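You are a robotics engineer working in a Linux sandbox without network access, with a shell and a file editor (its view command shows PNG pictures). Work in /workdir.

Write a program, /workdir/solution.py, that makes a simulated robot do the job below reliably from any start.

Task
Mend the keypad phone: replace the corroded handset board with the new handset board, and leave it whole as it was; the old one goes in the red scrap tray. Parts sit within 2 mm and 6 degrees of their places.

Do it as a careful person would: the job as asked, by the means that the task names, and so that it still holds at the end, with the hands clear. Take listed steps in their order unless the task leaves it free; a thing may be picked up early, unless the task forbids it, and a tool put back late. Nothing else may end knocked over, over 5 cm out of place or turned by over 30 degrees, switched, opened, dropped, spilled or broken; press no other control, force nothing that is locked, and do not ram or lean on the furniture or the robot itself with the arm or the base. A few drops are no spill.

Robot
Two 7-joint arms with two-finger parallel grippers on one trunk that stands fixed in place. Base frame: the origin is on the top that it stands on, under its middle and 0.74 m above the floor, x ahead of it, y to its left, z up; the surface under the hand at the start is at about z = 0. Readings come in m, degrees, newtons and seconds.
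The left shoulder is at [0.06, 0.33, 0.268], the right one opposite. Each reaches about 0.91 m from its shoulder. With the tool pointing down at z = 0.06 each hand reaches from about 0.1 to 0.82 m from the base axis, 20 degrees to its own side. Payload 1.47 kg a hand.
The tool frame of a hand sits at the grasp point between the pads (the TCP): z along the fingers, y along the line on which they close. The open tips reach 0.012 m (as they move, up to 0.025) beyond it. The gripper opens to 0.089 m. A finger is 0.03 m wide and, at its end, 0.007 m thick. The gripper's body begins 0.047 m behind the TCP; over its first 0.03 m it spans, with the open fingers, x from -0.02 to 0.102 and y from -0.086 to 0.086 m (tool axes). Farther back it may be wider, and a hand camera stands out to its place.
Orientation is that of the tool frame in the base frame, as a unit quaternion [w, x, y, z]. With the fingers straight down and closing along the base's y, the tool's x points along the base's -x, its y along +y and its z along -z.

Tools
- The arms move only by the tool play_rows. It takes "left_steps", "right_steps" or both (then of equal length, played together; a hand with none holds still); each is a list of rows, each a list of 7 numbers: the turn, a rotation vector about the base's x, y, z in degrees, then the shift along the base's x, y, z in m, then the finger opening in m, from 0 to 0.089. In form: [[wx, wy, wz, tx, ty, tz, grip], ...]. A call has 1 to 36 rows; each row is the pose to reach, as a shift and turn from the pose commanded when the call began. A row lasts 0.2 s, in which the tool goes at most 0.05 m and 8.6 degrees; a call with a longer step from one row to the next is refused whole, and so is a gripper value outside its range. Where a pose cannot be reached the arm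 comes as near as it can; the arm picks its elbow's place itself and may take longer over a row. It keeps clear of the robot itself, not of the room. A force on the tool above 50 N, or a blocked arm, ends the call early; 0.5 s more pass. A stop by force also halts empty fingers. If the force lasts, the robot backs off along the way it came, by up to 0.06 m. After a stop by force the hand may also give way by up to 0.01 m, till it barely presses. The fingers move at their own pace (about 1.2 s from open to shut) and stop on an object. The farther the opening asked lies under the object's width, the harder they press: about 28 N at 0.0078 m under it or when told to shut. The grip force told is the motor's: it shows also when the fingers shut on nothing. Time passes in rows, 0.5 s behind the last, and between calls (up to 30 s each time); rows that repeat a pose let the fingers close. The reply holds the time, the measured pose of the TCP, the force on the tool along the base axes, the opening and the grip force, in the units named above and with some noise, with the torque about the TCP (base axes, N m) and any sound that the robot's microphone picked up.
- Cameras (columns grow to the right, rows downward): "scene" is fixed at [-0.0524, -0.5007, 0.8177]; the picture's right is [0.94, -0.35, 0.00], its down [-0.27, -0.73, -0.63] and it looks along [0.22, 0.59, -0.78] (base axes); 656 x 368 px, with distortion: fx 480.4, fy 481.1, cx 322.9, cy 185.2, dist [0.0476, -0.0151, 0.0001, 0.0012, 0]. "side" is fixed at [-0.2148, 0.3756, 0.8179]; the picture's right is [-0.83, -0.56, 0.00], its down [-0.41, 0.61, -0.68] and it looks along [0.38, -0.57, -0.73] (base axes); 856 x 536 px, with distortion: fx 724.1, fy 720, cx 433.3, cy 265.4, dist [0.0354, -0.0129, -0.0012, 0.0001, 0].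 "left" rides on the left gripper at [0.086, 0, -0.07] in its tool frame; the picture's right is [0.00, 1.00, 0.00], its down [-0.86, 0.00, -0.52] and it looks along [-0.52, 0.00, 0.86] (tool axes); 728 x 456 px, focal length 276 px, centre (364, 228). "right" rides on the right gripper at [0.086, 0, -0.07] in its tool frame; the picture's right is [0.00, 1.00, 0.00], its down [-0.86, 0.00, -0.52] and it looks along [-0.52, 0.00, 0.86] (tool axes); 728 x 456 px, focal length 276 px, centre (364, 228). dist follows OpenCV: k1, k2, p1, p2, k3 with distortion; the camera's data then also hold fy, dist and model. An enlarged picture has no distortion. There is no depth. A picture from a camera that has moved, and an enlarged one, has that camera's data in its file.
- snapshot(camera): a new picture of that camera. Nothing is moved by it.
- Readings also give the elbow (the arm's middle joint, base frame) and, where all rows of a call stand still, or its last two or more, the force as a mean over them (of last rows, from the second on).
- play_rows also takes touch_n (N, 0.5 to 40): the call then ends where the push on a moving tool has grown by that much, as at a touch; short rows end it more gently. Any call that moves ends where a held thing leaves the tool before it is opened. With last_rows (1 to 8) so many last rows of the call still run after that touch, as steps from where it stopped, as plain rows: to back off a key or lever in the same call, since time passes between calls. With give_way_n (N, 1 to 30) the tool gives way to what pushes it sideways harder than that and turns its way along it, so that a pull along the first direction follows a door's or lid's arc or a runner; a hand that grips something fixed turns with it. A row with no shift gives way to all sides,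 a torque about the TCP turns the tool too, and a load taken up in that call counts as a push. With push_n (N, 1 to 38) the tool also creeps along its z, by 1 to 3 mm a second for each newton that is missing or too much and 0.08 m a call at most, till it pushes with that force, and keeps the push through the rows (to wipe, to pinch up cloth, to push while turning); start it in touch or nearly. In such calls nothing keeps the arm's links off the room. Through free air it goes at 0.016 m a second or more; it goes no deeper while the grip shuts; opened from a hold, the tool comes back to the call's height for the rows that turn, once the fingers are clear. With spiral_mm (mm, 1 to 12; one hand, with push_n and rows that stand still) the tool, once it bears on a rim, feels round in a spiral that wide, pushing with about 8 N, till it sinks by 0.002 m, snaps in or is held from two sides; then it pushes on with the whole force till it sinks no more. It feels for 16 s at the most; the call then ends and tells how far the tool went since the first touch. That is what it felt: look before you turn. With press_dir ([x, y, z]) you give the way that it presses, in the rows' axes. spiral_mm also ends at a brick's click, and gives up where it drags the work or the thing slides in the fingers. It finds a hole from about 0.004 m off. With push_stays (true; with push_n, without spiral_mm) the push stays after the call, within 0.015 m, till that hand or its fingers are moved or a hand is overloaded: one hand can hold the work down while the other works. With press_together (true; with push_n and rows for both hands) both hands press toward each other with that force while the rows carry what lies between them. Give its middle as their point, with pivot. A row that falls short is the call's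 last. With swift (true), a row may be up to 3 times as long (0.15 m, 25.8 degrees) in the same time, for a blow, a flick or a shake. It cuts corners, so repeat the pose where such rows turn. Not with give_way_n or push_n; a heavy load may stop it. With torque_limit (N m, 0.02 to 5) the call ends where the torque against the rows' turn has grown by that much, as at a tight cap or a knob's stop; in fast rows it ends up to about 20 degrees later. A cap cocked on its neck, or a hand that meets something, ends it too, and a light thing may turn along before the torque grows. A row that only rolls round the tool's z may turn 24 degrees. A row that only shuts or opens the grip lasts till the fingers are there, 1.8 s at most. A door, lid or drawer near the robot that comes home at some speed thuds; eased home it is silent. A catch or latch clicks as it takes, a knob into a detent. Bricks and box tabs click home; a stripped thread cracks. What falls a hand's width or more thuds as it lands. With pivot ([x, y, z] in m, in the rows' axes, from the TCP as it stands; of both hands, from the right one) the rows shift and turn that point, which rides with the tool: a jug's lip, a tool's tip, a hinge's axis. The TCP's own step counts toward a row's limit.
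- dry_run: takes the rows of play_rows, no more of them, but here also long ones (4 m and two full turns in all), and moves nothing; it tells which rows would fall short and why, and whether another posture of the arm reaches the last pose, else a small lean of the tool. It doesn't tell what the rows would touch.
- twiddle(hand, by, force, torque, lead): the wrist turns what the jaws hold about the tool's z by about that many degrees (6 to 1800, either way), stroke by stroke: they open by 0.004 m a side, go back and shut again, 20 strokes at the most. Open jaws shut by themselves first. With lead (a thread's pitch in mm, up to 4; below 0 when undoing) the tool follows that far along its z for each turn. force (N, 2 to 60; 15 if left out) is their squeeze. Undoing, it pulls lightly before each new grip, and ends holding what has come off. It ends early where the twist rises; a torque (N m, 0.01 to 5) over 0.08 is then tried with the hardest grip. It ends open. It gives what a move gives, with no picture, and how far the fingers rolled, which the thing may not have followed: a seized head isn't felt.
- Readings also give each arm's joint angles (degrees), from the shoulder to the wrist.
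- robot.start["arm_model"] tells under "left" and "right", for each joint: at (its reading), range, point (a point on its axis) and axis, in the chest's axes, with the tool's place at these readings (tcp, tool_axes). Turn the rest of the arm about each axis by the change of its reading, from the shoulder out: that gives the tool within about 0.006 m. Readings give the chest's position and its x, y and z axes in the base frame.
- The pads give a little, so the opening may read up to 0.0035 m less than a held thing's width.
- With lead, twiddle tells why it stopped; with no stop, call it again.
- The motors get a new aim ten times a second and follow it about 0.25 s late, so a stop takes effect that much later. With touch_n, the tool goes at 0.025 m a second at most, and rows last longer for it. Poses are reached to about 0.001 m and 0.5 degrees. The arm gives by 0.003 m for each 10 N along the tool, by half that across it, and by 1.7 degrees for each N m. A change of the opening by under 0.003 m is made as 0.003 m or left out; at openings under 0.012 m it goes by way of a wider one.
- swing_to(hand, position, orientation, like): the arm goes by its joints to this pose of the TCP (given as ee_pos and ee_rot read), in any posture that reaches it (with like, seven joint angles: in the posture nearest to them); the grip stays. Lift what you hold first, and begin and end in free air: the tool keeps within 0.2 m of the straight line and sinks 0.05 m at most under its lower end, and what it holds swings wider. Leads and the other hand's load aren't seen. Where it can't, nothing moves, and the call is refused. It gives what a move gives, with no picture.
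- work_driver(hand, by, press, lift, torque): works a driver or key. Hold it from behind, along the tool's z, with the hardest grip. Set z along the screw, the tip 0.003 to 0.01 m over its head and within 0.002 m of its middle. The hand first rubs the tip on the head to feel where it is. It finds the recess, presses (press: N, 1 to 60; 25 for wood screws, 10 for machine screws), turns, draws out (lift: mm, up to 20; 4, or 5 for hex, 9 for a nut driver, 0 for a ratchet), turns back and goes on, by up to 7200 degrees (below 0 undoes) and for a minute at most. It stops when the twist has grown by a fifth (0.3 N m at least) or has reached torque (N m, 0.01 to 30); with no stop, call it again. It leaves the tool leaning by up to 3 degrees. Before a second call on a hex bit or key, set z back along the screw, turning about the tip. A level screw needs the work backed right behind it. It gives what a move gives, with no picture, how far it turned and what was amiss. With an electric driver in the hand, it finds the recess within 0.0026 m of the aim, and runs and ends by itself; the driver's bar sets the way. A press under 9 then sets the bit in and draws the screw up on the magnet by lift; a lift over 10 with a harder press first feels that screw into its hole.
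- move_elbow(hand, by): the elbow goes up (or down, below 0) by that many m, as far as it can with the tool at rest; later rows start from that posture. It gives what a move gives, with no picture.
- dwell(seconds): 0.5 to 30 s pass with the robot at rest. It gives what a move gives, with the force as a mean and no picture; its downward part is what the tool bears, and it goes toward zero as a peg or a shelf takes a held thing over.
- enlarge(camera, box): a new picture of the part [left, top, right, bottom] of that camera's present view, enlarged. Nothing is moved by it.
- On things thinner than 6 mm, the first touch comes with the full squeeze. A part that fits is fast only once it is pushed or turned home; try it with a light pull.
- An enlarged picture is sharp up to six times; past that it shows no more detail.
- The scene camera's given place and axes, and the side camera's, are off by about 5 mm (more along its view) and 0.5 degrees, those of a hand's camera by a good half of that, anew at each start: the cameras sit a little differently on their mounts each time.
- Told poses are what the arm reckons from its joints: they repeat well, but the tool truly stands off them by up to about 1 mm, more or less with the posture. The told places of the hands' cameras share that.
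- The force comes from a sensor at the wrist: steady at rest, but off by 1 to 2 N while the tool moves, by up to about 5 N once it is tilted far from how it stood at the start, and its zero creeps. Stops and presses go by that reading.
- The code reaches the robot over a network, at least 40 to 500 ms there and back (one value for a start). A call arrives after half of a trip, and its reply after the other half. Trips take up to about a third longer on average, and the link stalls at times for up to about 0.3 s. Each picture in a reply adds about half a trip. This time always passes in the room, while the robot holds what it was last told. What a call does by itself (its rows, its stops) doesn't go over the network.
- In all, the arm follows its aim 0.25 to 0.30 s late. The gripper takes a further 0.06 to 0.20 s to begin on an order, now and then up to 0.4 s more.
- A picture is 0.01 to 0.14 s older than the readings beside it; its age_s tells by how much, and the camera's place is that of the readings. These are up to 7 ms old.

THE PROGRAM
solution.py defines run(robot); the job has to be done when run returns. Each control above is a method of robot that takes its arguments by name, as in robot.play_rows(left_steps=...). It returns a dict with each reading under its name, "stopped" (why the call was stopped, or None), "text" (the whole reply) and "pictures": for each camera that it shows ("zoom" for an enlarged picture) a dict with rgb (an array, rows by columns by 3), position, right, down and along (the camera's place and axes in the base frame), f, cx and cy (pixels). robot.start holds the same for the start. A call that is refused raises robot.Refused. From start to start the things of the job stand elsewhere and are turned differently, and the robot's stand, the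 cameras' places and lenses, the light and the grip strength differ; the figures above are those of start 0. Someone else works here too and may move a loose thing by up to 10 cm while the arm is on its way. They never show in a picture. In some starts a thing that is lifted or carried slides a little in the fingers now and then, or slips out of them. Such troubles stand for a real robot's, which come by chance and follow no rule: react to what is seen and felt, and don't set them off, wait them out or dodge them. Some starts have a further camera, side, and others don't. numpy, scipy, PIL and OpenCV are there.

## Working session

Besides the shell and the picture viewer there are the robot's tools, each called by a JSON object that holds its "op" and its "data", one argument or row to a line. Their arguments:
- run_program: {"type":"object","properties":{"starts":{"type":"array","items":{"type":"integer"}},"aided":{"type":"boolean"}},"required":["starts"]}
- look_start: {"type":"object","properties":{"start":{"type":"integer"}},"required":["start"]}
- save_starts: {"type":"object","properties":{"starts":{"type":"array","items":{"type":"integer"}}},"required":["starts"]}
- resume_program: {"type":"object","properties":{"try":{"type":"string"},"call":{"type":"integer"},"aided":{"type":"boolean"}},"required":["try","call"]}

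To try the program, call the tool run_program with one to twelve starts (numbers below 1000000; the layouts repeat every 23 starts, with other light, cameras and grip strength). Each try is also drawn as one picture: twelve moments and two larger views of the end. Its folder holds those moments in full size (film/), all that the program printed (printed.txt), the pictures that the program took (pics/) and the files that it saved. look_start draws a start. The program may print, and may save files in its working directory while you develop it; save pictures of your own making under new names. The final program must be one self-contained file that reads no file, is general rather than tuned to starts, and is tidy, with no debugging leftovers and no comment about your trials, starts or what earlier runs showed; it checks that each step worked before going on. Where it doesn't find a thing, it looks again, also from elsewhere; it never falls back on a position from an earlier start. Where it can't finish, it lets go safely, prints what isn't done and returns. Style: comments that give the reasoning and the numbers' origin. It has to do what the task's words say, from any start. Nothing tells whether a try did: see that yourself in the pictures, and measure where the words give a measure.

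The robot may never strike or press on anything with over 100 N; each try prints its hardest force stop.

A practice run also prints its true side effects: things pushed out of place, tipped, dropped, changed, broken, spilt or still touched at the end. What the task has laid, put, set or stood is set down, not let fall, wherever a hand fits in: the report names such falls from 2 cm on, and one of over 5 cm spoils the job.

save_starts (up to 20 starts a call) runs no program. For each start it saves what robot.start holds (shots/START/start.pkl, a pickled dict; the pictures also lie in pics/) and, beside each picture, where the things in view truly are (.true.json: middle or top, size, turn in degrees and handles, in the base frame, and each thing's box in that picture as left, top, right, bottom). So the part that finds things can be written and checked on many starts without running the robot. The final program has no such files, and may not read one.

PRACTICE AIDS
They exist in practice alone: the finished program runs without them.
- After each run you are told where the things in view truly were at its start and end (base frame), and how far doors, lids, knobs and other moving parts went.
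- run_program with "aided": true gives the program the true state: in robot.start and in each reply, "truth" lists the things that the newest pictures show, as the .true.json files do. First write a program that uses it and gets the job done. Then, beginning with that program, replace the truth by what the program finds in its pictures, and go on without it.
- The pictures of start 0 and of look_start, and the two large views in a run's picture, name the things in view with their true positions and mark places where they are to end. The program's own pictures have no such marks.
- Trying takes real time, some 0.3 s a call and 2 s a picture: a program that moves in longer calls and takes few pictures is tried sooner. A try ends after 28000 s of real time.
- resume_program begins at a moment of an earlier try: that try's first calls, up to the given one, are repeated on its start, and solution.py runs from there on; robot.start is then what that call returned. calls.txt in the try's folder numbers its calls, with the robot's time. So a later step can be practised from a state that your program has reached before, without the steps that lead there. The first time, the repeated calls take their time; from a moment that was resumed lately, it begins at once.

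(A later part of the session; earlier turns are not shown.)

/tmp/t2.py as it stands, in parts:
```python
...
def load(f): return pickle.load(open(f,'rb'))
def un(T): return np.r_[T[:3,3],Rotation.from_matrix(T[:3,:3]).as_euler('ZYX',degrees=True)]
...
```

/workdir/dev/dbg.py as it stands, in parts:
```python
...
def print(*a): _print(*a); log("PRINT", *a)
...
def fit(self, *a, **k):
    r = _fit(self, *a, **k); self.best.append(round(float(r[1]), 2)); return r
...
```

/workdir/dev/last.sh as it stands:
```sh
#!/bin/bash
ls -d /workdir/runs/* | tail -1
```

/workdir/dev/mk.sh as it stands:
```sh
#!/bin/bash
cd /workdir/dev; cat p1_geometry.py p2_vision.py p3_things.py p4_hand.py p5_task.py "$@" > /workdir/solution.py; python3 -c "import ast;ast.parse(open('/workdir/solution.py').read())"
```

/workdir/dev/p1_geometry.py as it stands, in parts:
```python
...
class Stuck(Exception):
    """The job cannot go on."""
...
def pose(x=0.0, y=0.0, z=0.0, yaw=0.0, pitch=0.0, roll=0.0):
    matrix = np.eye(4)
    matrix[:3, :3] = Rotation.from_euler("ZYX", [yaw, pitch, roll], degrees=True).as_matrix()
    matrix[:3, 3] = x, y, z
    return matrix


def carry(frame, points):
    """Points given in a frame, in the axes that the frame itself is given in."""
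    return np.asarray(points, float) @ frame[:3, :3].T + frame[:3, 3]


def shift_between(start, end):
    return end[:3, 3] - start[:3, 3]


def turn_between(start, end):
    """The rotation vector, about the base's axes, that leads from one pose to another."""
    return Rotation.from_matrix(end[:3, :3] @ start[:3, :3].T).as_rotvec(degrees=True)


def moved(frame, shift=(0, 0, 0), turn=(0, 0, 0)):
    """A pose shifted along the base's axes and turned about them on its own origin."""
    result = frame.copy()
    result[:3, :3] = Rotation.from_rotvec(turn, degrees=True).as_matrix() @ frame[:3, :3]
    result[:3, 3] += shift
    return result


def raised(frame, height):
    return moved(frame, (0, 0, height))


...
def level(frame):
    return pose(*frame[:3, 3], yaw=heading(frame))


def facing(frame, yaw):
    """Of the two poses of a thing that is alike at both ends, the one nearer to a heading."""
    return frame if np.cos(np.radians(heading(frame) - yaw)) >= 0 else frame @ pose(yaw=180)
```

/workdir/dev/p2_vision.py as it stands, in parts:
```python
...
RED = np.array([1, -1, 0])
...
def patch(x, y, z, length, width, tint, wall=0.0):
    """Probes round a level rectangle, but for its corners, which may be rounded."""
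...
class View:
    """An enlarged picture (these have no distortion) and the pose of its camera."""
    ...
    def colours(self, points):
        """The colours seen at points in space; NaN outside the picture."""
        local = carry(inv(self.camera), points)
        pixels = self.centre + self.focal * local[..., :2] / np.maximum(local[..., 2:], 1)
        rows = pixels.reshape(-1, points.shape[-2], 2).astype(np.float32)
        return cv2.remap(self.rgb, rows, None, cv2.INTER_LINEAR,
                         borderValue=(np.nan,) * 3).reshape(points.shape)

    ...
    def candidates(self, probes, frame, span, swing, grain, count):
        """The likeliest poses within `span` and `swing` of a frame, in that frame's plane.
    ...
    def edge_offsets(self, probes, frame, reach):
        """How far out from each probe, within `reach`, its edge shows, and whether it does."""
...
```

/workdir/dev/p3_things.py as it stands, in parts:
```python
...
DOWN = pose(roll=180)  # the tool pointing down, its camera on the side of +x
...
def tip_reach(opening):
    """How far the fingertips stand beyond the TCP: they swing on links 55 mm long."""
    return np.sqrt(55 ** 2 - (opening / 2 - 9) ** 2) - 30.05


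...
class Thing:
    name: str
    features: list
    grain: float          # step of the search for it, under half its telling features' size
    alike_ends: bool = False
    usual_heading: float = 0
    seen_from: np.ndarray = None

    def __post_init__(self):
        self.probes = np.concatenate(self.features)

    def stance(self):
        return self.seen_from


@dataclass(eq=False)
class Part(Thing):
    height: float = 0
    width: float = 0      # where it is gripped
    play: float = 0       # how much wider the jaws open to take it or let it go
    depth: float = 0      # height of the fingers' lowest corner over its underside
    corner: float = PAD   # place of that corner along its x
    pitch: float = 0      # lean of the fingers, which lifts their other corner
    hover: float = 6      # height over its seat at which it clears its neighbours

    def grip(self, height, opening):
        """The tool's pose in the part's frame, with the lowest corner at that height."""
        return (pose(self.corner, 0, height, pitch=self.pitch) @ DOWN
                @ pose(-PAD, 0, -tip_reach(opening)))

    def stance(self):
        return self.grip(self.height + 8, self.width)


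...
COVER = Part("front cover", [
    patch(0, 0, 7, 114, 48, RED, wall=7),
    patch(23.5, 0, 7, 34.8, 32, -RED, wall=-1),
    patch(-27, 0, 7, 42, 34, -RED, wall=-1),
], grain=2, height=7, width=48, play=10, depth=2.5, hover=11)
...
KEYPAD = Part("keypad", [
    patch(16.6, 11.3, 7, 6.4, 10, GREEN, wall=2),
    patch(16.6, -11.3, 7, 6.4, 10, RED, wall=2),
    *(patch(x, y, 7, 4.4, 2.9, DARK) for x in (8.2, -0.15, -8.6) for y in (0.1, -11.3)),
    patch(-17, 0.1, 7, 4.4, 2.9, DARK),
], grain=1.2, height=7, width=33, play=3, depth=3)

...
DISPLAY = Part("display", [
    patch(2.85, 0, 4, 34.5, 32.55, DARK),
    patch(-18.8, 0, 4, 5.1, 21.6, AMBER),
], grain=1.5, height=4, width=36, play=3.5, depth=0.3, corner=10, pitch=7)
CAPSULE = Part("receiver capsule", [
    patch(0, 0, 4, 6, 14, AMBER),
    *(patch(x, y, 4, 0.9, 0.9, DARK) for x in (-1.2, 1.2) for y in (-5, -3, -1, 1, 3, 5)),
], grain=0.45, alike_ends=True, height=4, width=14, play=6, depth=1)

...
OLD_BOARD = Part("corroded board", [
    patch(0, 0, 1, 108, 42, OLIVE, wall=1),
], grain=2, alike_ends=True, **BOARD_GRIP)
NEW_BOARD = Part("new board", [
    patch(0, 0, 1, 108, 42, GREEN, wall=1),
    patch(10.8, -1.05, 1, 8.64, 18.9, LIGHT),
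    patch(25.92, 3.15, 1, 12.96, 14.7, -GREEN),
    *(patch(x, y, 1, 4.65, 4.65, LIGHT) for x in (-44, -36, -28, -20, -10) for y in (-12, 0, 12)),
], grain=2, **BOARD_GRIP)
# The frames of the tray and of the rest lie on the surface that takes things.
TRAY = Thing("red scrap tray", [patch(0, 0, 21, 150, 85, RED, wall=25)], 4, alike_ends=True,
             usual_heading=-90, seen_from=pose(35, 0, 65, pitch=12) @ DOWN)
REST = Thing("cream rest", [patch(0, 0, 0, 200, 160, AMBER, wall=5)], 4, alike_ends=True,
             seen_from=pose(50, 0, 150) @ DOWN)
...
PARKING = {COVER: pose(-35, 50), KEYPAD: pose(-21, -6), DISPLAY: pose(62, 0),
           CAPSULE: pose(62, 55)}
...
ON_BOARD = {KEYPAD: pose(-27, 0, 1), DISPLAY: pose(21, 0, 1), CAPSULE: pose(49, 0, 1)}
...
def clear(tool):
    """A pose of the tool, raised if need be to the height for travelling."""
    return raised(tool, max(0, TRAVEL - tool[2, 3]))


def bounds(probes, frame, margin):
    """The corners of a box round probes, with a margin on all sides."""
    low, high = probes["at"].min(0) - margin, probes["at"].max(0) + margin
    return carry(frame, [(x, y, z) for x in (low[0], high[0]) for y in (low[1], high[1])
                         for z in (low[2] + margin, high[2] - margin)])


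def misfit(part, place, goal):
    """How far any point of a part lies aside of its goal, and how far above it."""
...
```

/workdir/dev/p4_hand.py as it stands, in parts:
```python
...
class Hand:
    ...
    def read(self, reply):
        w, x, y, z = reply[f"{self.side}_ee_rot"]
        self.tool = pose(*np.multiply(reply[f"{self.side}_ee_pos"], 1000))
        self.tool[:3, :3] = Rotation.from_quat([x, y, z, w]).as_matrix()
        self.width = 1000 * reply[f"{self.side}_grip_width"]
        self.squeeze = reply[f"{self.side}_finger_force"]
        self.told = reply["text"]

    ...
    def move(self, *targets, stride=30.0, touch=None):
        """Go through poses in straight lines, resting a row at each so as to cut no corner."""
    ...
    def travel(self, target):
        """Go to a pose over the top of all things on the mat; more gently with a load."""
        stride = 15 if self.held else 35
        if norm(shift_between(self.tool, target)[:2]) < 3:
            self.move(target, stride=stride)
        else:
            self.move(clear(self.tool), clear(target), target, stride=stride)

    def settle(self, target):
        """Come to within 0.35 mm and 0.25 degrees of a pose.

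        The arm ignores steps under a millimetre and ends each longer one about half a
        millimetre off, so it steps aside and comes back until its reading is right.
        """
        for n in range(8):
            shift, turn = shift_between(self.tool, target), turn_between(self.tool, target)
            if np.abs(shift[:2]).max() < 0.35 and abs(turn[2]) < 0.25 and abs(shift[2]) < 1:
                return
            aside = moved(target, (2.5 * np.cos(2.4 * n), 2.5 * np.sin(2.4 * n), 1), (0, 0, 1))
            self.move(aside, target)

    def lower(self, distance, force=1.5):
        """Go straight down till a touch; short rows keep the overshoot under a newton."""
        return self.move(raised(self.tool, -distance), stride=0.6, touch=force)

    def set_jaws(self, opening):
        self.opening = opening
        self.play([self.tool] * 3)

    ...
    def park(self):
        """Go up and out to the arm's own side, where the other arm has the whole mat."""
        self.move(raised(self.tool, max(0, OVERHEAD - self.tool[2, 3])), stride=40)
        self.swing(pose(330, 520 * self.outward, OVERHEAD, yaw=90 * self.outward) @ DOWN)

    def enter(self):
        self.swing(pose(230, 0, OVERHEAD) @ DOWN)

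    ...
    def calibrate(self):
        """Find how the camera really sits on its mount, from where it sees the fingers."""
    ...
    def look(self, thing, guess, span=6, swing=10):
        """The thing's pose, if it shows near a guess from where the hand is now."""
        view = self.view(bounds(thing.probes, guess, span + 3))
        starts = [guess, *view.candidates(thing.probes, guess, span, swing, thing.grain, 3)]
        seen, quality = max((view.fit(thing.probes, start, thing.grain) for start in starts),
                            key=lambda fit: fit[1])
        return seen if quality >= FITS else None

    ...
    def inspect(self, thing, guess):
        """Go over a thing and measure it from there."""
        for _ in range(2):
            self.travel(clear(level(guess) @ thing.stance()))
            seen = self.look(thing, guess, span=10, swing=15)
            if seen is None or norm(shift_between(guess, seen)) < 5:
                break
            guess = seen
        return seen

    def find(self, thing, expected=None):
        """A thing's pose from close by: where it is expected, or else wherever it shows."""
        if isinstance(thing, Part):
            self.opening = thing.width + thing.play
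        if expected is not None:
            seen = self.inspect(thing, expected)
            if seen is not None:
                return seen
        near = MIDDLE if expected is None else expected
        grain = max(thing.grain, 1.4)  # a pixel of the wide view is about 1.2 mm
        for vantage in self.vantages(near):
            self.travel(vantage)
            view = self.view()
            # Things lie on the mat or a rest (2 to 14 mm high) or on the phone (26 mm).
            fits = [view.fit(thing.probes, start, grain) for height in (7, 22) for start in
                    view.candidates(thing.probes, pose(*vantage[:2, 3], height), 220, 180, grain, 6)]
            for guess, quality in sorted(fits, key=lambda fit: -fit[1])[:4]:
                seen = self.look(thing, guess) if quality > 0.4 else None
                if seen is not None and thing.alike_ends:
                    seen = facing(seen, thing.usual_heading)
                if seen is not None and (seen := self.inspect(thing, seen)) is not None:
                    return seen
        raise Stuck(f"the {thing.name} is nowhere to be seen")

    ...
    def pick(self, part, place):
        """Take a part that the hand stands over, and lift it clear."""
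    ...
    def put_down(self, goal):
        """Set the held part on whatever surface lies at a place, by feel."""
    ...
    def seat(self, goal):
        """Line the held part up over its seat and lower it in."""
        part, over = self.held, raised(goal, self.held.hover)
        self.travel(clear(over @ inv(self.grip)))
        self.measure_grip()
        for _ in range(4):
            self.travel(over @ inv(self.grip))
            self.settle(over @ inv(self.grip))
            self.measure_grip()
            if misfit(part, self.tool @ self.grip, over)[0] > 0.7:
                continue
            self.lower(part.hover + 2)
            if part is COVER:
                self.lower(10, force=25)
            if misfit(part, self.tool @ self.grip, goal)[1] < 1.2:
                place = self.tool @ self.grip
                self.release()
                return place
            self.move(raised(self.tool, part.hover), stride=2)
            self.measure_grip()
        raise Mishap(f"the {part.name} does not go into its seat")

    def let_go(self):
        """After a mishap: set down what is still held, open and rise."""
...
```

```bash
cd /workdir; cat > /tmp/t3.py <<'E'
exec(open('/tmp/t2.py').read().split("if __name__")[0])
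def V(run,n):
    import glob
    d=glob.glob(f'/workdir/runs/{run:03d}_*')[0] if isinstance(run,int) else '/workdir/runs/'+run
    p,e=load(f'{d}/v{n:03d}.pkl'); p['rgb']=cv2.imread(f'{d}/v{n:03d}.jpg')[:,:,::-1]; return View(p,e)
def draw(v,probes,T,name,res=0.1,z=None,m=6):
    r=np.abs(probes['at'][:,:2]).max(0)+m; z=probes['at'][:,2].max() if z is None else z
    xs=np.arange(-r[0],r[0],res); ys=np.arange(r[1],-r[1],-res); X,Y=np.meshgrid(xs,ys)
    im=np.nan_to_num(v.colours(carry(T,np.stack([X,Y,X*0+z],-1)))).astype(np.uint8)[:,:,::-1].copy()
    for p in probes:
        a,b=[(int((q[0]+r[0])/res),int((r[1]-q[1])/res)) for q in (p['at']-p['along'],p['at']+p['along'])]; cv2.line(im,a,b,(255,0,255),1)
    cv2.imwrite(name,im)
E
cat > /tmp/t4.py <<'E'
exec(open('/tmp/t3.py').read())
print(un(V(15,40).fit(KEYPAD.probes,pose(163.4,0.5,27.4),1.2)[0]))
for n,z in((47,38),(277,36)):
  for k in (1,31.9/33,31.9/32.8,31.7/33):
    P=KEYPAD.probes.copy(); P['at'][:,1]*=k
    T,q=V(15,n).fit(P,pose(163.4,0.5,z),1.2); print(n,round(k,3),un(T),q)
for n in (111,113,119,121):
    v=V(15,n); T=pose(270,-207,6,-84)
    for wall in (25,0):
        P=patch(0,0,21,150,85,RED,wall=wall); at,al,out,off,sh=v.edge_offsets(P,T,14)
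        print(n,wall,[ (np.round(np.median(off[(P['out']@d>0.5)&sh]),1), int(((P['out']@d>0.5)&sh).sum()), 'foot' if at[P['out']@d>0.5][:,2].mean()<10 else '') for d in ((1,0,0),(-1,0,0),(0,1,0),(0,-1,0))])
E
python3 /tmp/t4.py; grep -A12 "pick keypad (166.27" runs/015_start0/log.txt | cut -c1-150
```

```text
[163.51   0.44  27.39   0.09  -0.24  -0.25]
47 1 [161.43   0.58  36.     0.09   1.24  -0.1 ] 0.9
47 0.967 [164.21   0.57  38.83   0.18  -0.62  -0.18] 0.9
47 0.973 [163.71   0.57  38.32   0.17  -0.3   -0.16] 0.9
47 0.961 [164.72   0.57  39.35   0.19  -0.95  -0.19] 0.9
277 1 [162.51   0.18  34.34  -0.22   3.77   0.54] 0.55
277 0.967 [165.01   0.15  36.96  -0.13   1.22   0.26] 0.55
277 0.973 [164.58   0.14  36.49  -0.14   1.67   0.14] 0.55
277 0.961 [165.47   0.15  37.45  -0.12   0.8    0.21] 0.55
111 25 [(np.float64(-1.6), 10, ''), (np.float64(-2.3), 10, 'foot'), (np.float64(-3.2), 10, 'foot'), (np.float64(1.3), 10, '')]
111 0 [(np.float64(-1.6), 10, ''), (np.float64(9.4), 10, ''), (np.float64(1.1), 10, ''), (np.float64(1.3), 10, '')]
113 25 [(np.float64(-2.4), 10, 'foot'), (np.float64(-2.1), 10, ''), (np.float64(-1.0), 9, ''), (np.float64(0.4), 10, '')]
113 0 [(np.float64(11.6), 10, ''), (np.float64(-2.1), 10, ''), (np.float64(-1.0), 9, ''), (np.float64(0.4), 10, '')]
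119 25 [(np.float64(-0.8), 10, ''), (np.float64(1.2), 10, 'foot'), (np.float64(-4.0), 10, 'foot'), (np.float64(1.3), 10, '')]
119 0 [(np.float64(-0.8), 10, ''), (np.float64(2.4), 10, ''), (np.float64(2.4), 10, ''), (np.float64(1.3), 10, '')]
121 25 [(np.float64(-3.7), 10, 'foot'), (np.float64(-0.6), 10, ''), (np.float64(-3.8), 9, ''), (np.float64(0.3), 10, '')]
121 0 [(np.float64(9.5), 10, ''), (np.float64(-0.6), 10, ''), (np.float64(-3.8), 9, ''), (np.float64(0.3), 10, '')]
 > pick keypad (166.27 180.00 7.60|0.02 -0.41 -0.46) 
      #264 t518 r (167.00 180.50 41.70|0.00 0.23 0.11) F [0.1, 0.0, 0.4] w36.0 0.0 
   > settle (166.27 180.00 41.81|0.02 0.00 180.00) 
      #265 t520 r (166.00 180.20 41.40|-0.11 -0.23 -0.11) F [0.0, -0.2, 0.4] w36.0 0.0 
   > lower 7.16 
      #266 t523 r (165.80 180.10 34.60|-0.11 -0.23 -0.11) F [0.0, -0.3, 0.5] w36.0 0.0 
      #267 t525 r (165.90 180.10 35.60|-0.23 -0.23 0.23) F [0.8, 1.6, 2.9] w31.9 15.4 
      #268 t528 r (165.90 180.10 40.70|-0.11 -0.23 0.00) F [-0.2, 0.1, 0.5] w31.9 15.7 
      #269 t530 r (165.80 179.90 65.70|-0.11 -0.23 0.00) F [0.2, 0.1, 0.3] w31.9 15.3 
    look v270 keypad (163.88 179.58 35.32|-0.24 1.01 -0.10) q [0.85, 0.85, 0.28, 0.25]
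    grip (1.09 0.01 30.51|0.10 -1.23 0.09)
 > seat (163.33 0.57 27.43|0.08 -0.34 -0.11) 
      #271 t535 r (164.50 0.70 66.20|0.35 -1.72 -0.23) F [0.4, 0.1, 0.5] w31.9 16.1 
```

```bash
cd /workdir; python3 - <<'E'
def sub(p,a,b):
    s=open(p).read(); assert s.count(a)==1,(p,a,s.count(a)); open(p,'w').write(s.replace(a,b))
T='dev/p3_things.py'; H='dev/p4_hand.py'
sub(T,'''    usual_heading: float = 0
    seen_from: np.ndarray = None
''','')
sub(T,'''
    def stance(self):
        return self.seen_from
''','')
sub(T,'''
    def stance(self):
        return self.grip(self.height + 8, self.width)
''','')
sub(T,'''150, 85, RED, wall=25)], 4, alike_ends=True,
             usual_heading=-90, seen_from=pose(35, 0, 65, pitch=12) @ DOWN)''','''147, 84, RED, wall=25)], 4, alike_ends=True)''')
sub(T,''', 4, alike_ends=True,
             seen_from=pose(50, 0, 150) @ DOWN)''',''', 4, alike_ends=True)''')
sub(T,'''clears its neighbours
''','''clears its neighbours
    slack: float = 1.2    # height over its seat up to which a touch means that it is in
    soft: bool = False
''')
sub(T,"height=7, width=33, play=3, depth=3)","height=7, width=32.8, play=3.2, depth=3, soft=True)")
sub(T,"width=14, play=6, depth=1)","width=14, play=6, depth=1, slack=2.7)")
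sub(H,'''        for n in range(8):
            shift, turn = shift_between(self.tool, target), turn_between(self.tool, target)
            if np.abs(shift[:2]).max() < 0.35 and abs(turn[2]) < 0.25 and abs(shift[2]) < 1:
                return
            aside = moved(target, (2.5 * np.cos(2.4 * n), 2.5 * np.sin(2.4 * n), 1), (0, 0, 1))
            self.move(aside, target)
''','''        for n in range(10):
            shift, turn = shift_between(self.tool, target), turn_between(self.tool, target)
            if np.abs(shift[:2]).max() < 0.35 and abs(turn[2]) < 0.3 and abs(shift[2]) < 1:
                return
            aside = moved(target, (6 * np.cos(2.4 * n), 6 * np.sin(2.4 * n), 1.5), (0, 0, 2))
            self.move(aside, moved(self.tool, shift / 2, turn / 2))
''')
sub(H,'''        view = self.view(bounds(thing.probes, guess, span + 3))
        starts = [guess, *view.candidates(thing.probes, guess, span, swing, thing.grain, 3)]
        seen, quality = max((view.fit(thing.probes, start, thing.grain) for start in starts),
''','''        probes = thing.probes.copy()
        if thing is self.held and thing.soft:  # squeezed, it would seem to lie farther off
            probes["at"][:, 1] *= self.width / thing.width
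        view = self.view(bounds(probes, guess, span + 3))
        starts = [guess, *view.candidates(probes, guess, span, swing, thing.grain, 3)]
        seen, quality = max((view.fit(probes, start, thing.grain) for start in starts),
''')
sub(H,"self.travel(clear(level(guess) @ thing.stance()))","self.travel(clear(level(guess) @ thing.grip(thing.height + 8, thing.width)))")
sub(H,'''        if isinstance(thing, Part):
            self.opening = thing.width + thing.play
        if expected is not None:
            seen = self.inspect(thing, expected)
''','''        if expected is not None and isinstance(thing, Part):
            seen = self.inspect(thing, expected)
''')
sub(H,'''        """Go over a thing and measure it from there."""
''','''        """Go over a part and measure it from there."""
        self.opening = thing.width + thing.play
''')
sub(H,'''                    seen = facing(seen, thing.usual_heading)
                if seen is not None and (seen := self.inspect(thing, seen)) is not None:
                    return seen
''','''                    seen = facing(seen, -45 * self.outward)
                if seen is not None and isinstance(thing, Part):
                    seen = self.inspect(thing, seen)
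                if seen is not None:
                    return seen
''')
sub(H,"goal)[1] < 1.2:","goal)[1] < part.slack:")
E
cat > dev/p5_task.py <<'E'
# --------------------------------------------------------------------------------- the job

def transfer(hand, part, place, goal, exact):
    """Bring the part that the hand stands over to its goal, till a look shows it there."""
    for _ in range(6):
        try:
            hand.pick(part, place)
            place = hand.seat(goal) if exact else hand.put_down(goal)
        except Mishap as mishap:
            print(f"Trying again: {mishap}.")
            dropped = hand.let_go()
            place = place if dropped is None else dropped
        place = hand.find(part, place)
        aside, above = misfit(part, place, goal)
        if (aside < 1 and above < 0.9) if exact else (aside < 10 and above < 6):
            return place
    raise Stuck(f"the {part.name} does not get to its place")


def run(robot):
    left, right = Hand(robot, "left"), Hand(robot, "right")
    left.park()
    right.park()
    right.enter()
    right.calibrate()
    rest = level(right.find(REST))
    seats, places = {}, {}
    for part in (COVER, KEYPAD, DISPLAY, CAPSULE):
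        seats[part] = right.find(part, None if part is COVER else seats[COVER] @ ON_BOARD[part])
        places[part] = transfer(right, part, seats[part], rest @ PARKING[part], False)
    right.park()
    left.enter()
    left.calibrate()
    tray = level(left.find(TRAY))
    new = left.find(NEW_BOARD)
    seat = left.find(OLD_BOARD, seats[COVER])
    transfer(left, OLD_BOARD, seat, tray, False)
    transfer(left, NEW_BOARD, left.find(NEW_BOARD, new), seat, True)
    left.park()
    right.enter()
    right.find(NEW_BOARD, seats[COVER])
    for part in (CAPSULE, DISPLAY, KEYPAD, COVER):
        transfer(right, part, right.find(part, places[part]), seats[part], True)
    right.park()
E
dev/mk.sh dbg.py
```

```text
(no output)
```

{"op": "run_program", "data": {
  "starts": [0]
}}

```text
start 0: the program ran to its end; ended at 739 s after 377 calls; force stops 0; side effects: none; picture: runs/017_start0/film.png
truly, at the start (base frame, m): new handset board middle [0.108, -0.139, 0.015], turned -98.0 degrees; keypad middle [0.163, 0.0, 0.031], turned -90.0 degrees; small display middle [0.211, 0.0, 0.029], turned -90.0 degrees; front cover middle [0.19, 0.0, 0.029], turned -90.0 degrees; scrap top [0.27, -0.207, 0.006], turned -84.0 degrees; leaflet middle [0.486, 0.122, 0.133], turned -89.0 degrees; red scrap tray middle [0.27, -0.207, 0.015], turned -84.0 degrees; washer middle [0.247, -0.447, 0.015], turned -90.0 degrees; washer middle [0.247, -0.492, 0.015], turned -90.0 degrees; clamp jaw middle [0.18, -0.451, 0.015], turned -90.0 degrees; purple board rest middle [0.103, -0.176, 0.008], turned -98.0 degrees; cream cover rest middle [0.185, 0.185, 0.008], turned -90.0 degrees; thumb nut middle [0.247, -0.56, 0.014], turned -90.0 degrees; grey clamp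 rest middle [0.185, -0.515, 0.008], turned -90.0 degrees
truly, at the end (base frame, m): new handset board middle [0.19, 0.0, 0.027], turned -90.0 degrees; keypad middle [0.163, 0.0, 0.031], turned -90.0 degrees; small display middle [0.211, 0.0, 0.029], turned -90.0 degrees; receiver capsule middle [0.239, 0.0, 0.029], turned -90.0 degrees; front cover middle [0.19, 0.0, 0.031], turned -90.0 degrees; corroded handset board middle [0.268, -0.207, 0.007], turned -173.0 degrees; scrap top [0.27, -0.207, 0.006], turned -84.0 degrees; cream cover rest middle [0.185, 0.185, 0.008], turned -90.0 degrees; purple board rest middle [0.103, -0.176, 0.008], turned -98.0 degrees; red scrap tray middle [0.27, -0.207, 0.015], turned -84.0 degrees; leaflet middle [0.486, 0.122, 0.133], turned -89.0 degrees; brown return box right front ear middle [0.271, 0.631, 0.002], turned to -0.0 degrees (shut 90.0, open 0.0); mended orange phone middle [0.15, 0.465, 0.008], turned -90.0 degrees; brown return box inner wall middle [0.15, 0.577, 0.002], turned to -0.0 degrees (shut 90.0, open 0.0); brown return box wall top middle [0.15, 0.605, 0.002], turned to -0.0 degrees (shut 90.0, open 0.0); brown return box front wall middle [0.15, 0.632, 0.002], turned to -0.0 degrees (shut 90.0, open 0.0)
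truly, parts that move: brown return box right front ear turns from 90 (shut) to 0 (open) degrees: -0 at the start, -0 to -0 on the way, -0 at the end; brown return box inner wall turns from 90 (shut) to 0 (open) degrees: -0 at the start, -0 to -0 on the way, -0 at the end; brown return box wall top turns from 90 (shut) to 0 (open) degrees: -0 at the start, -0 to -0 on the way, -0 at the end; brown return box front wall turns from 90 (shut) to 0 (open) degrees: -0 at the start, -0 to -0 on the way, -0 at the end; brown return box right side turns from 90 (shut) to 0 (open) degrees: 0 at the start, 0 to 0 on the way, 0 at the end
Trying again: the fingers meet something 4.4 mm above the display.
Trying again: the right hand cannot reach there.
Trying again: the right hand cannot reach there.
Trying again: the right hand cannot reach there.
Trying again: the right hand cannot reach there.
Trying again: the right hand cannot reach there.
Trying again: the right hand cannot reach there.
   try: _run(robot)
         ~~~~^^^^^^^
  File "solution.py", line 682, in run
    transfer(right, part, right.find(part, places[part]), seats[part], True)
    ~~~~~~~~^^^^^^^^^^^^^^^^^^^^^^^^^^^^^^^^^^^^^^^^^^^^^^^^^^^^^^^^^^^^^^^^
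  File "solution.py", line 656, in transfer
    raise Stuck(f"the {part.name} does not get to its place")
<run_path>.Stuck: the front cover does not get to its place
```

```bash
cd /workdir; L=$(dev/last.sh)/log.txt; sed -n '/> find keypad/,$p' $L | grep -v "^      #" | grep -v "settle\|> lower" | cut -c1-130 | tail -75 | head -60;  tail -45 $L | cut -c1-260
```

```text
    grip (-0.06 0.04 25.56|0.28 0.04 -0.03)
    misfit 0.68 0.25
PRINT Trying again: the right hand cannot reach there.
 > let_go 
 > find front cover (191.63 1.02 23.94|-0.17 -0.38 0.14) 
    look v290 front cover (190.57 0.57 27.58|-0.09 -0.20 0.34) q [0.86, 0.86, 0.16]
    misfit 0.10 1.32
 > pick front cover (190.57 0.57 27.58|-0.09 -0.20 0.34) 
    look v299 front cover (190.39 1.01 40.39|-0.11 -0.19 0.19) q [0.83, 0.83]
    grip (0.14 -0.00 25.22|0.09 0.28 0.12)
 > seat (190.64 0.57 26.31|-0.04 -0.23 0.28) 
    look v301 front cover (191.42 0.41 40.96|-0.11 -0.18 0.15) q [0.83, 0.83, 0.83, 0.14]
    grip (0.21 -0.03 25.24|0.09 0.26 0.15)
    look v304 front cover (190.75 -0.04 37.31|-0.06 -0.63 0.01) q [0.83, 0.83, 0.09]
    grip (0.10 -0.02 25.16|0.09 0.29 0.13)
    misfit 0.60 0.47
PRINT Trying again: the right hand cannot reach there.
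 > let_go 
 > find front cover (191.08 0.76 25.24|-0.09 -0.64 0.10) 
    look v311 front cover (190.39 0.62 27.60|-0.03 -0.22 0.22) q [0.86, 0.86, 0.14]
    misfit 0.26 1.33
 > pick front cover (190.39 0.62 27.60|-0.03 -0.22 0.22) 
    look v324 front cover (190.15 0.72 39.28|-0.13 -0.17 0.26) q [0.83, 0.83, 0.09, 0.07]
    grip (0.26 0.15 25.70|0.09 0.11 -0.34)
 > seat (190.64 0.57 26.31|-0.04 -0.23 0.28) 
    look v326 front cover (190.47 0.52 40.43|-0.12 -0.20 0.31) q [0.83, 0.83, 0.12]
    grip (0.29 0.17 25.71|0.08 0.12 -0.38)
    look v328 front cover (190.66 0.68 36.90|-0.15 -0.23 0.31) q [0.83, 0.83, 0.1, 0.04]
    grip (0.21 0.18 25.64|0.08 0.14 -0.38)
    misfit 0.22 -0.39
PRINT Trying again: the right hand cannot reach there.
 > let_go 
 > find front cover (191.31 0.79 24.46|-0.19 -0.26 0.15) 
    look v335 front cover (190.65 0.73 27.39|-0.02 -0.20 0.24) q [0.85, 0.85, 0.14]
    misfit 0.18 1.12
 > pick front cover (190.65 0.73 27.39|-0.02 -0.20 0.24) 
    look v342 front cover (190.40 0.49 40.36|-0.03 -0.22 0.21) q [0.83, 0.83, 0.83]
    grip (0.53 0.14 25.54|-0.02 0.57 -0.31)
 > seat (190.64 0.57 26.31|-0.04 -0.23 0.28) 
    look v344 front cover (190.42 0.49 40.35|-0.03 -0.21 0.10) q [0.83, 0.83, 0.07]
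    grip (0.50 0.10 25.55|-0.02 0.56 -0.20)
    look v350 front cover (190.93 0.61 37.32|0.16 -0.33 0.42) q [0.83, 0.83, 0.07, 0.08]
    grip (0.47 0.10 25.52|-0.02 0.58 -0.21)
    misfit 0.41 0.15
PRINT Trying again: the right hand cannot reach there.
 > let_go 
 > find front cover (191.03 0.60 24.08|0.24 -0.24 0.44) 
    look v357 front cover (190.38 0.50 27.42|0.05 -0.22 0.32) q [0.86, 0.86, 0.15]
    misfit 0.33 1.15
 > pick front cover (190.38 0.50 27.42|0.05 -0.22 0.32) 
    look v366 front cover (190.44 0.05 41.10|-0.01 0.07 0.02) q [0.83, 0.83, 0.13]
    grip (0.02 0.08 25.34|-0.07 0.31 -0.18)
 > seat (190.64 0.57 26.31|-0.04 -0.23 0.28) 
    look v368 front cover (190.70 0.77 40.68|-0.03 -0.58 0.44) q [0.83, 0.83, 0.08]
    grip (0.02 0.14 25.32|-0.06 0.33 -0.29)
    look v370 front cover (190.73 0.42 37.13|-0.03 0.02 0.20) q [0.83, 0.83, 0.83, 0.07]
    grip (-0.02 0.16 25.28|-0.07 0.34 -0.33)
    misfit 0.20 0.09
PRINT Trying again: the right hand cannot reach there.
 > let_go 
      #359 t705 r (190.10 1.00 58.90|0.23 -0.23 0.11) F [0.3, -0.2, 0.4] w58.3 0.1 
      #360 t706 r (190.70 0.20 58.60|-0.12 0.46 -0.12) F [0.4, 0.1, 0.6] w58.3 0.0 
   > lower 6.62 
      #361 t710 r (190.50 0.10 51.80|-0.12 0.46 -0.23) F [0.3, 0.1, 0.4] w58.0 0.1 
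      #362 t711 r (190.50 0.30 53.10|-0.12 0.46 -0.12) F [0.7, 0.1, 0.4] w58.3 0.1 
      #363 t713 r (190.50 0.50 53.20|-0.12 0.46 -0.12) F [0.4, 0.3, 0.6] w48.1 16.6 
      #364 t716 r (190.60 0.60 58.40|-0.12 0.46 -0.12) F [0.4, -0.1, 0.1] w48.1 16.7 
      #365 t717 r (190.60 0.10 66.80|-0.12 0.46 -0.12) F [0.7, -0.2, 0.3] w48.1 16.1 
    look v366 front cover (190.44 0.05 41.10|-0.01 0.07 0.02) q [0.83, 0.83, 0.13]
    grip (0.02 0.08 25.34|-0.07 0.31 -0.18)
 > seat (190.64 0.57 26.31|-0.04 -0.23 0.28) 
      #367 t719 r (190.40 0.60 66.30|-0.12 -0.23 0.23) F [0.6, -0.1, 0.3] w48.1 16.3 
    look v368 front cover (190.70 0.77 40.68|-0.03 -0.58 0.44) q [0.83, 0.83, 0.08]
    grip (0.02 0.14 25.32|-0.06 0.33 -0.29)
      #369 t721 r (190.60 0.70 62.70|-0.12 0.46 -0.12) F [0.4, -0.2, 0.4] w48.1 16.5 
   > settle (190.55 0.59 62.62|-0.10 0.10 179.98) 
    look v370 front cover (190.73 0.42 37.13|-0.03 0.02 0.20) q [0.83, 0.83, 0.83, 0.07]
    grip (-0.02 0.16 25.28|-0.07 0.34 -0.33)
    misfit 0.20 0.09
   > lower 13 
      #371 t727 r (190.10 0.70 53.10|-0.12 0.46 -0.12) F [0.5, -0.3, 0.6] w48.1 16.2 stopped in row 19 (right hand): the force on the tool changed by as much as was asked; the
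   > lower 10 {'force': 25}
      #372 t731 r (191.00 0.90 48.50|-0.12 0.23 -0.34) F [-1.7, -6.4, 15.6] w48.1 17.4 
PRINT Trying again: the right hand cannot reach there.
 > let_go 
   > lower 28.50 
      #373 t733 r (191.00 0.90 48.70|-0.12 0.23 -0.34) F [0.8, 0.1, 1.1] w48.1 17.0 stopped in row 3 (right hand): the force on the tool changed by as much as was asked; the 
      #374 t735 r (191.00 0.80 48.60|-0.11 0.11 0.11) F [0.4, -0.2, 0.5] w54.5 0.1 
      #375 t737 r (191.00 0.60 65.50|-0.11 0.11 0.11) F [0.5, -0.2, 0.2] w54.5 0.0 
 > find front cover (191.07 0.73 23.42|-0.05 -0.11 -0.01) 
      #376 t738 r (190.90 0.90 66.70|-0.11 0.00 0.23) F [0.4, 0.2, 0.2] w58.3 0.1 
    look v377 front cover (190.62 0.69 27.63|-0.17 -0.20 0.44) q [0.87, 0.88, 0.14]
    misfit 0.23 1.42
Traceback (most recent call last):
  File "solution.py", line 733, in run
    try: _run(robot)
         ~~~~^^^^^^^
  File "solution.py", line 682, in run
    transfer(right, part, right.find(part, places[part]), seats[part], True)
    ~~~~~~~~^^^^^^^^^^^^^^^^^^^^^^^^^^^^^^^^^^^^^^^^^^^^^^^^^^^^^^^^^^^^^^^^
  File "solution.py", line 656, in transfer
    raise Stuck(f"the {part.name} does not get to its place")
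<run_path>.Stuck: the front cover does not get to its place

END 738.0
```

```bash
cd /workdir; L=runs/017_start0/log.txt; grep -B16 -A22 "4.4 mm above" $L | cut -c1-170; grep -A3 "> lower 10" $L | cut -c1-200 | grep "#"; grep -i "sound\|click" $L | head; cat > dev/x2.py <<'E'
def run(robot):
    h=Hand(robot,'right') if 'right' in robot.start.get('pictures',{}) else None
    robot.start['pictures']={'right':robot.snapshot(camera='right')['pictures']['right']}
    o=robot.dwell(seconds=0.5); robot.start.update({k:v for k,v in o.items() if k!='pictures'})
    h=Hand(robot,'right'); h.mount=pose(85.76,-0.27,-70.27,89.99,0.04,-31.17); h.mount_error=pose(-0.51,0.66,-3.29,0.08,0.03,0.04)
    seat=pose(190.5,0.6,26.3)
    h.look(COVER,seat)
    for x,f in ((0,10),(0,20),(0,30),(40,25),(-40,25)):
        h.opening=38
        h.travel(seat@pose(x,0,11)@DOWN@pose(z=-tip_reach(38)))
        h.lower(5); h.lower(12,force=f); h.set_jaws(38)
        h.move(raised(h.tool,10)); h.opening=58; h.travel(clear(seat@COVER.grip(15,48))); h.look(COVER,seat)
E
cd dev; cat p1_geometry.py p2_vision.py p3_things.py p4_hand.py x2.py dbg.py > ../solution.py
```

```text
      #177 t369 r (239.30 -0.30 65.50|-0.69 -0.11 1.03) F [0.2, 0.0, 0.5] w20.3 0.1 
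 > find receiver capsule (239.78 0.59 29.16|-0.62 -0.45 0.14) 
      #178 t370 r (239.60 0.80 66.40|-0.69 0.23 -0.00) F [0.2, -0.2, 0.4] w20.3 0.0 
    look v179 receiver capsule (239.74 0.65 27.28|-0.25 -0.50 0.17) q [0.57, 1.0, 0.86, 0.84]
    misfit 0.46 -0.12
 > find display (246.34 187.83 7.08|0.18 -0.41 0.15) 
      #180 t374 r (245.10 188.00 66.30|-0.01 6.77 -0.23) F [0.3, -0.1, 0.3] w39.1 0.1 
    look v181 display (246.57 187.88 7.15|0.20 -0.40 0.17) q [1.0, 1.0]
 > pick display (246.57 187.88 7.15|0.20 -0.40 0.17) 
      #182 t376 r (243.80 188.00 39.70|0.11 7.22 -0.11) F [0.2, 0.0, 0.4] w39.1 0.1 
   > settle (244.59 187.87 39.68|0.20 7.00 180.00) 
      #183 t378 r (244.60 187.40 39.90|0.48 6.99 0.26) F [0.0, 0.0, 0.4] w39.1 0.0 
      #184 t380 r (244.20 188.10 40.00|0.48 6.99 0.26) F [0.0, -0.2, 0.2] w39.1 0.1 
      #185 t382 r (244.70 188.00 39.50|0.35 7.11 0.14) F [0.1, -0.1, 0.6] w39.1 0.1 
   > lower 7.00 
      #186 t384 r (244.80 188.00 37.70|0.35 7.11 0.14) F [0.0, -0.2, 1.1] w39.1 0.1 stopped in row 7 (right hand): the force on the tool changed by as much as was asked; 
PRINT Trying again: the fingers meet something 4.4 mm above the display.
 > let_go 
      #187 t386 r (244.80 188.00 37.70|0.35 7.11 0.14) F [-0.1, 0.1, 0.5] w45.2 0.1 
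      #188 t388 r (244.50 187.80 66.40|0.35 7.11 0.14) F [0.4, 0.1, 0.4] w45.2 0.1 
 > find display (246.57 187.88 7.15|0.20 -0.40 0.17) 
      #189 t389 r (245.00 188.50 65.90|0.12 7.00 0.01) F [0.1, -0.1, 0.5] w39.1 0.0 
    look v190 display None q [0.0, 0.14, 0.0, 0.17]
      #191 t393 r (279.90 187.80 190.10|0.00 -0.23 -0.00) F [-0.1, -0.2, 0.8] w39.1 0.0 
    look v193 display (246.77 218.72 6.45|-7.07 -0.42 0.17) q [1.0, 1.0]
      #194 t399 r (245.20 219.00 66.60|-7.25 7.00 -0.21) F [0.2, 0.1, 0.6] w39.1 0.0 
    look v195 display (246.50 218.41 7.10|-7.11 -0.43 0.14) q [1.0, 1.0, 0.28]
    misfit 223.65 -19.68
 > pick display (246.50 218.41 7.10|-7.11 -0.43 0.14) 
      #196 t401 r (244.70 218.40 39.90|-7.10 7.26 0.35) F [0.2, 0.3, 0.4] w39.1 0.1 
   > settle (244.54 218.66 39.64|-7.11 7.00 180.00) 
   > lower 7.44 
      #197 t404 r (245.00 219.40 33.90|-7.10 7.26 0.35) F [0.1, -0.2, 1.2] w39.1 0.2 stopped in row 13 (right hand): the force on the tool changed by as much as was asked
      #198 t406 r (244.40 219.00 34.30|-7.10 7.26 0.35) F [-0.5, 0.0, 1.0] w36.0 16.3 
      #199 t409 r (244.80 218.90 39.80|-7.10 7.26 0.35) F [0.4, -0.1, 0.6] w36.0 15.7 
      #200 t411 r (245.00 219.30 66.60|-7.10 7.26 0.35) F [0.2, -0.3, 0.3] w36.0 16.2 
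    look v201 display (246.21 219.09 39.14|-7.15 -0.38 0.16) q [0.94, 0.94, 0.47, 0.53]
    grip (-1.43 -0.01 26.72|-0.02 7.63 0.10)
 > seat (211.32 0.31 26.82|-0.06 -0.38 0.25) 
      #261 t527 r (189.10 0.80 48.70|0.11 -0.46 -0.00) F [-1.2, -5.5, 17.8] w48.1 16.8 
      #285 t571 r (191.30 1.00 49.70|0.11 -0.34 0.23) F [-2.2, -6.0, 16.5] w48.1 16.9 
      #306 t609 r (190.90 1.10 51.30|0.00 -0.34 -0.00) F [-2.7, -6.8, 17.5] w48.1 16.7 
      #330 t653 r (191.00 1.10 51.80|-0.11 -0.11 -0.23) F [-2.7, -6.5, 17.2] w48.1 16.8 
      #352 t694 r (191.40 1.00 50.70|0.12 0.23 0.23) F [-2.0, -5.3, 17.4] w48.1 16.7 
      #372 t731 r (191.00 0.90 48.50|-0.12 0.23 -0.34) F [-1.7, -6.4, 15.6] w48.1 17.4 
```

{"op": "resume_program", "data": {
  "try": "017_start0",
  "call": 376
}}

```text
start 0: the program ran to its end; ended at 776 s after 20 calls; force stops 0; side effects: kp keys is still touched; kp front is still touched; picture: runs/018_start0/film.png
truly, at the start (base frame, m): new handset board middle [0.108, -0.139, 0.015], turned -98.0 degrees; keypad middle [0.163, 0.0, 0.031], turned -90.0 degrees; small display middle [0.211, 0.0, 0.029], turned -90.0 degrees; front cover middle [0.19, 0.0, 0.029], turned -90.0 degrees; scrap top [0.27, -0.207, 0.006], turned -84.0 degrees; leaflet middle [0.486, 0.122, 0.133], turned -89.0 degrees; red scrap tray middle [0.27, -0.207, 0.015], turned -84.0 degrees; washer middle [0.247, -0.447, 0.015], turned -90.0 degrees; washer middle [0.247, -0.492, 0.015], turned -90.0 degrees; clamp jaw middle [0.18, -0.451, 0.015], turned -90.0 degrees; purple board rest middle [0.103, -0.176, 0.008], turned -98.0 degrees; cream cover rest middle [0.185, 0.185, 0.008], turned -90.0 degrees; thumb nut middle [0.247, -0.56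, 0.014], turned -90.0 degrees; grey clamp rest middle [0.185, -0.515, 0.008], turned -90.0 degrees
truly, at the end (base frame, m): new handset board middle [0.19, 0.0, 0.027], turned -90.0 degrees; keypad middle [0.163, 0.001, 0.03], turned -90.0 degrees; small display middle [0.211, 0.0, 0.029], turned -90.0 degrees; receiver capsule middle [0.239, 0.0, 0.029], turned -90.0 degrees; front cover middle [0.19, 0.0, 0.029], turned -90.0 degrees; corroded handset board middle [0.268, -0.207, 0.007], turned -173.0 degrees; scrap top [0.27, -0.207, 0.006], turned -84.0 degrees; cream cover rest middle [0.185, 0.185, 0.008], turned -90.0 degrees; purple board rest middle [0.103, -0.176, 0.008], turned -98.0 degrees; red scrap tray middle [0.27, -0.207, 0.015], turned -84.0 degrees; leaflet middle [0.486, 0.122, 0.133], turned -89.0 degrees; brown return box right front ear middle [0.271, 0.631, 0.002], turned to -0.0 degrees (shut 90.0, open 0.0); mended orange phone middle [0.15, 0.465, 0.008], turned -90.0 degrees; brown return box inner wall middle [0.15, 0.577, 0.002], turned to -0.0 degrees (shut 90.0, open 0.0); brown return box wall top middle [0.15, 0.605, 0.002], turned to -0.0 degrees (shut 90.0, open 0.0); brown return box front wall middle [0.15, 0.632, 0.002], turned to -0.0 degrees (shut 90.0, open 0.0)
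truly, parts that move: brown return box right front ear turns from 90 (shut) to 0 (open) degrees: -0 at the start, -0 to -0 on the way, -0 at the end; brown return box inner wall turns from 90 (shut) to 0 (open) degrees: -0 at the start, -0 to -0 on the way, -0 at the end; brown return box wall top turns from 90 (shut) to 0 (open) degrees: -0 at the start, -0 to -0 on the way, -0 at the end; brown return box front wall turns from 90 (shut) to 0 (open) degrees: -0 at the start, -0 to -0 on the way, -0 at the end; brown return box right side turns from 90 (shut) to 0 (open) degrees: 0 at the start, 0 to 0 on the way, 0 at the end
olution.py", line 688, in g
    r = f(self, *a, **k)
  File "solution.py", line 444, in lower
    return self.move(raised(self.tool, -distance), stride=0.6, touch=force)
           ~~~~~~~~~^^^^^^^^^^^^^^^^^^^^^^^^^^^^^^^^^^^^^^^^^^^^^^^^^^^^^^^
  File "solution.py", line 418, in move
    raise Mishap(f"the {self.side} hand cannot reach there")
<run_path>.Mishap: the right hand cannot reach there
```

```bash
cd /workdir; cut -c1-260 $(dev/last.sh)/log.txt
```

```text
      #0 t740 r (191.00 1.00 66.90|-0.11 0.11 0.11) F [0.4, 0.1, 0.0] w58.3 0.1 
    look v001 front cover (190.73 0.48 27.89|-0.18 -0.19 0.26) q [0.86, 0.86]
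      #2 t742 r (189.50 0.50 61.30|-0.11 0.11 0.11) F [0.4, 0.0, 0.6] w38.3 0.0 
   > lower 5 
      #3 t744 r (189.60 0.60 59.00|-0.11 0.00 0.11) F [0.4, -0.1, 1.0] w38.3 0.1 stopped in row 7 (right hand): the force on the tool changed by as much as was asked; the 
   > lower 12 {'force': 10}
      #4 t747 r (189.90 1.70 58.90|-0.11 0.00 0.11) F [0.8, 0.1, 1.5] w37.7 0.0 stopped in row 9 (right hand): the force on the tool changed by as much as was asked; the 
      #5 t748 r (189.90 1.60 58.90|-0.11 0.00 0.11) F [0.5, 0.5, 2.5] w38.0 0.1 
      #6 t750 r (189.50 0.90 68.20|0.00 0.00 0.11) F [0.6, -0.3, 0.4] w38.0 0.2 
      #7 t751 r (190.90 0.80 65.70|0.00 0.00 -0.00) F [0.4, -0.1, 0.7] w58.0 0.0 
    look v008 front cover (190.47 0.42 27.84|-0.10 -0.23 0.28) q [0.86, 0.86]
      #9 t753 r (191.00 0.50 61.80|-0.00 0.23 -0.34) F [0.7, 0.1, 0.5] w38.0 0.0 
   > lower 5 
      #10 t756 r (190.70 0.90 59.00|-0.00 0.23 -0.34) F [0.3, -0.2, 1.3] w38.0 0.0 stopped in row 7 (right hand): the force on the tool changed by as much as was asked; the 
   > lower 12 {'force': 20}
      #11 t760 r (191.80 3.70 57.90|0.11 0.00 -0.34) F [0.4, 0.0, 0.6] w38.0 0.0 stopped in row 18 (right hand): the force on the tool changed by as much as was asked; the heard: snap
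      #12 t762 r (191.80 3.80 58.10|0.11 0.00 -0.34) F [0.6, 0.0, 0.5] w38.0 0.1 
      #13 t763 r (191.80 3.40 68.80|0.11 -0.11 -0.11) F [0.4, 0.0, 0.4] w38.0 0.0 
      #14 t766 r (189.80 0.60 65.40|0.11 -0.11 -0.11) F [0.6, -0.2, 0.4] w58.0 0.1 
    look v015 front cover (190.46 0.48 26.63|-0.09 -0.27 0.34) q [0.87, 0.87]
      #16 t768 r (191.20 0.80 61.10|0.00 -0.11 -0.11) F [0.4, 0.1, 0.4] w38.0 0.0 
   > lower 5 
      #17 t770 r (191.30 0.90 57.90|0.11 -0.11 -0.11) F [0.6, -0.1, 0.8] w38.3 0.1 stopped in row 8 (right hand): the force on the tool changed by as much as was asked; the 
   > lower 12 {'force': 30}
      #18 t776 r (191.40 3.60 56.10|0.11 -0.23 -0.11) F [-3.2, -5.4, 25.6] w42.3 10.3 
Traceback (most recent call last):
  File "solution.py", line 701, in run
    try: _run(robot)
         ~~~~^^^^^^^
  File "solution.py", line 650, in run
    h.lower(5); h.lower(12,force=f); h.set_jaws(38)
                ~~~~~~~^^^^^^^^^^^^
  File "solution.py", line 688, in g
    r = f(self, *a, **k)
  File "solution.py", line 444, in lower
    return self.move(raised(self.tool, -distance), stride=0.6, touch=force)
           ~~~~~~~~~^^^^^^^^^^^^^^^^^^^^^^^^^^^^^^^^^^^^^^^^^^^^^^^^^^^^^^^
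  File "solution.py", line 418, in move
    raise Mishap(f"the {self.side} hand cannot reach there")
<run_path>.Mishap: the right hand cannot reach there

END 776.2
```

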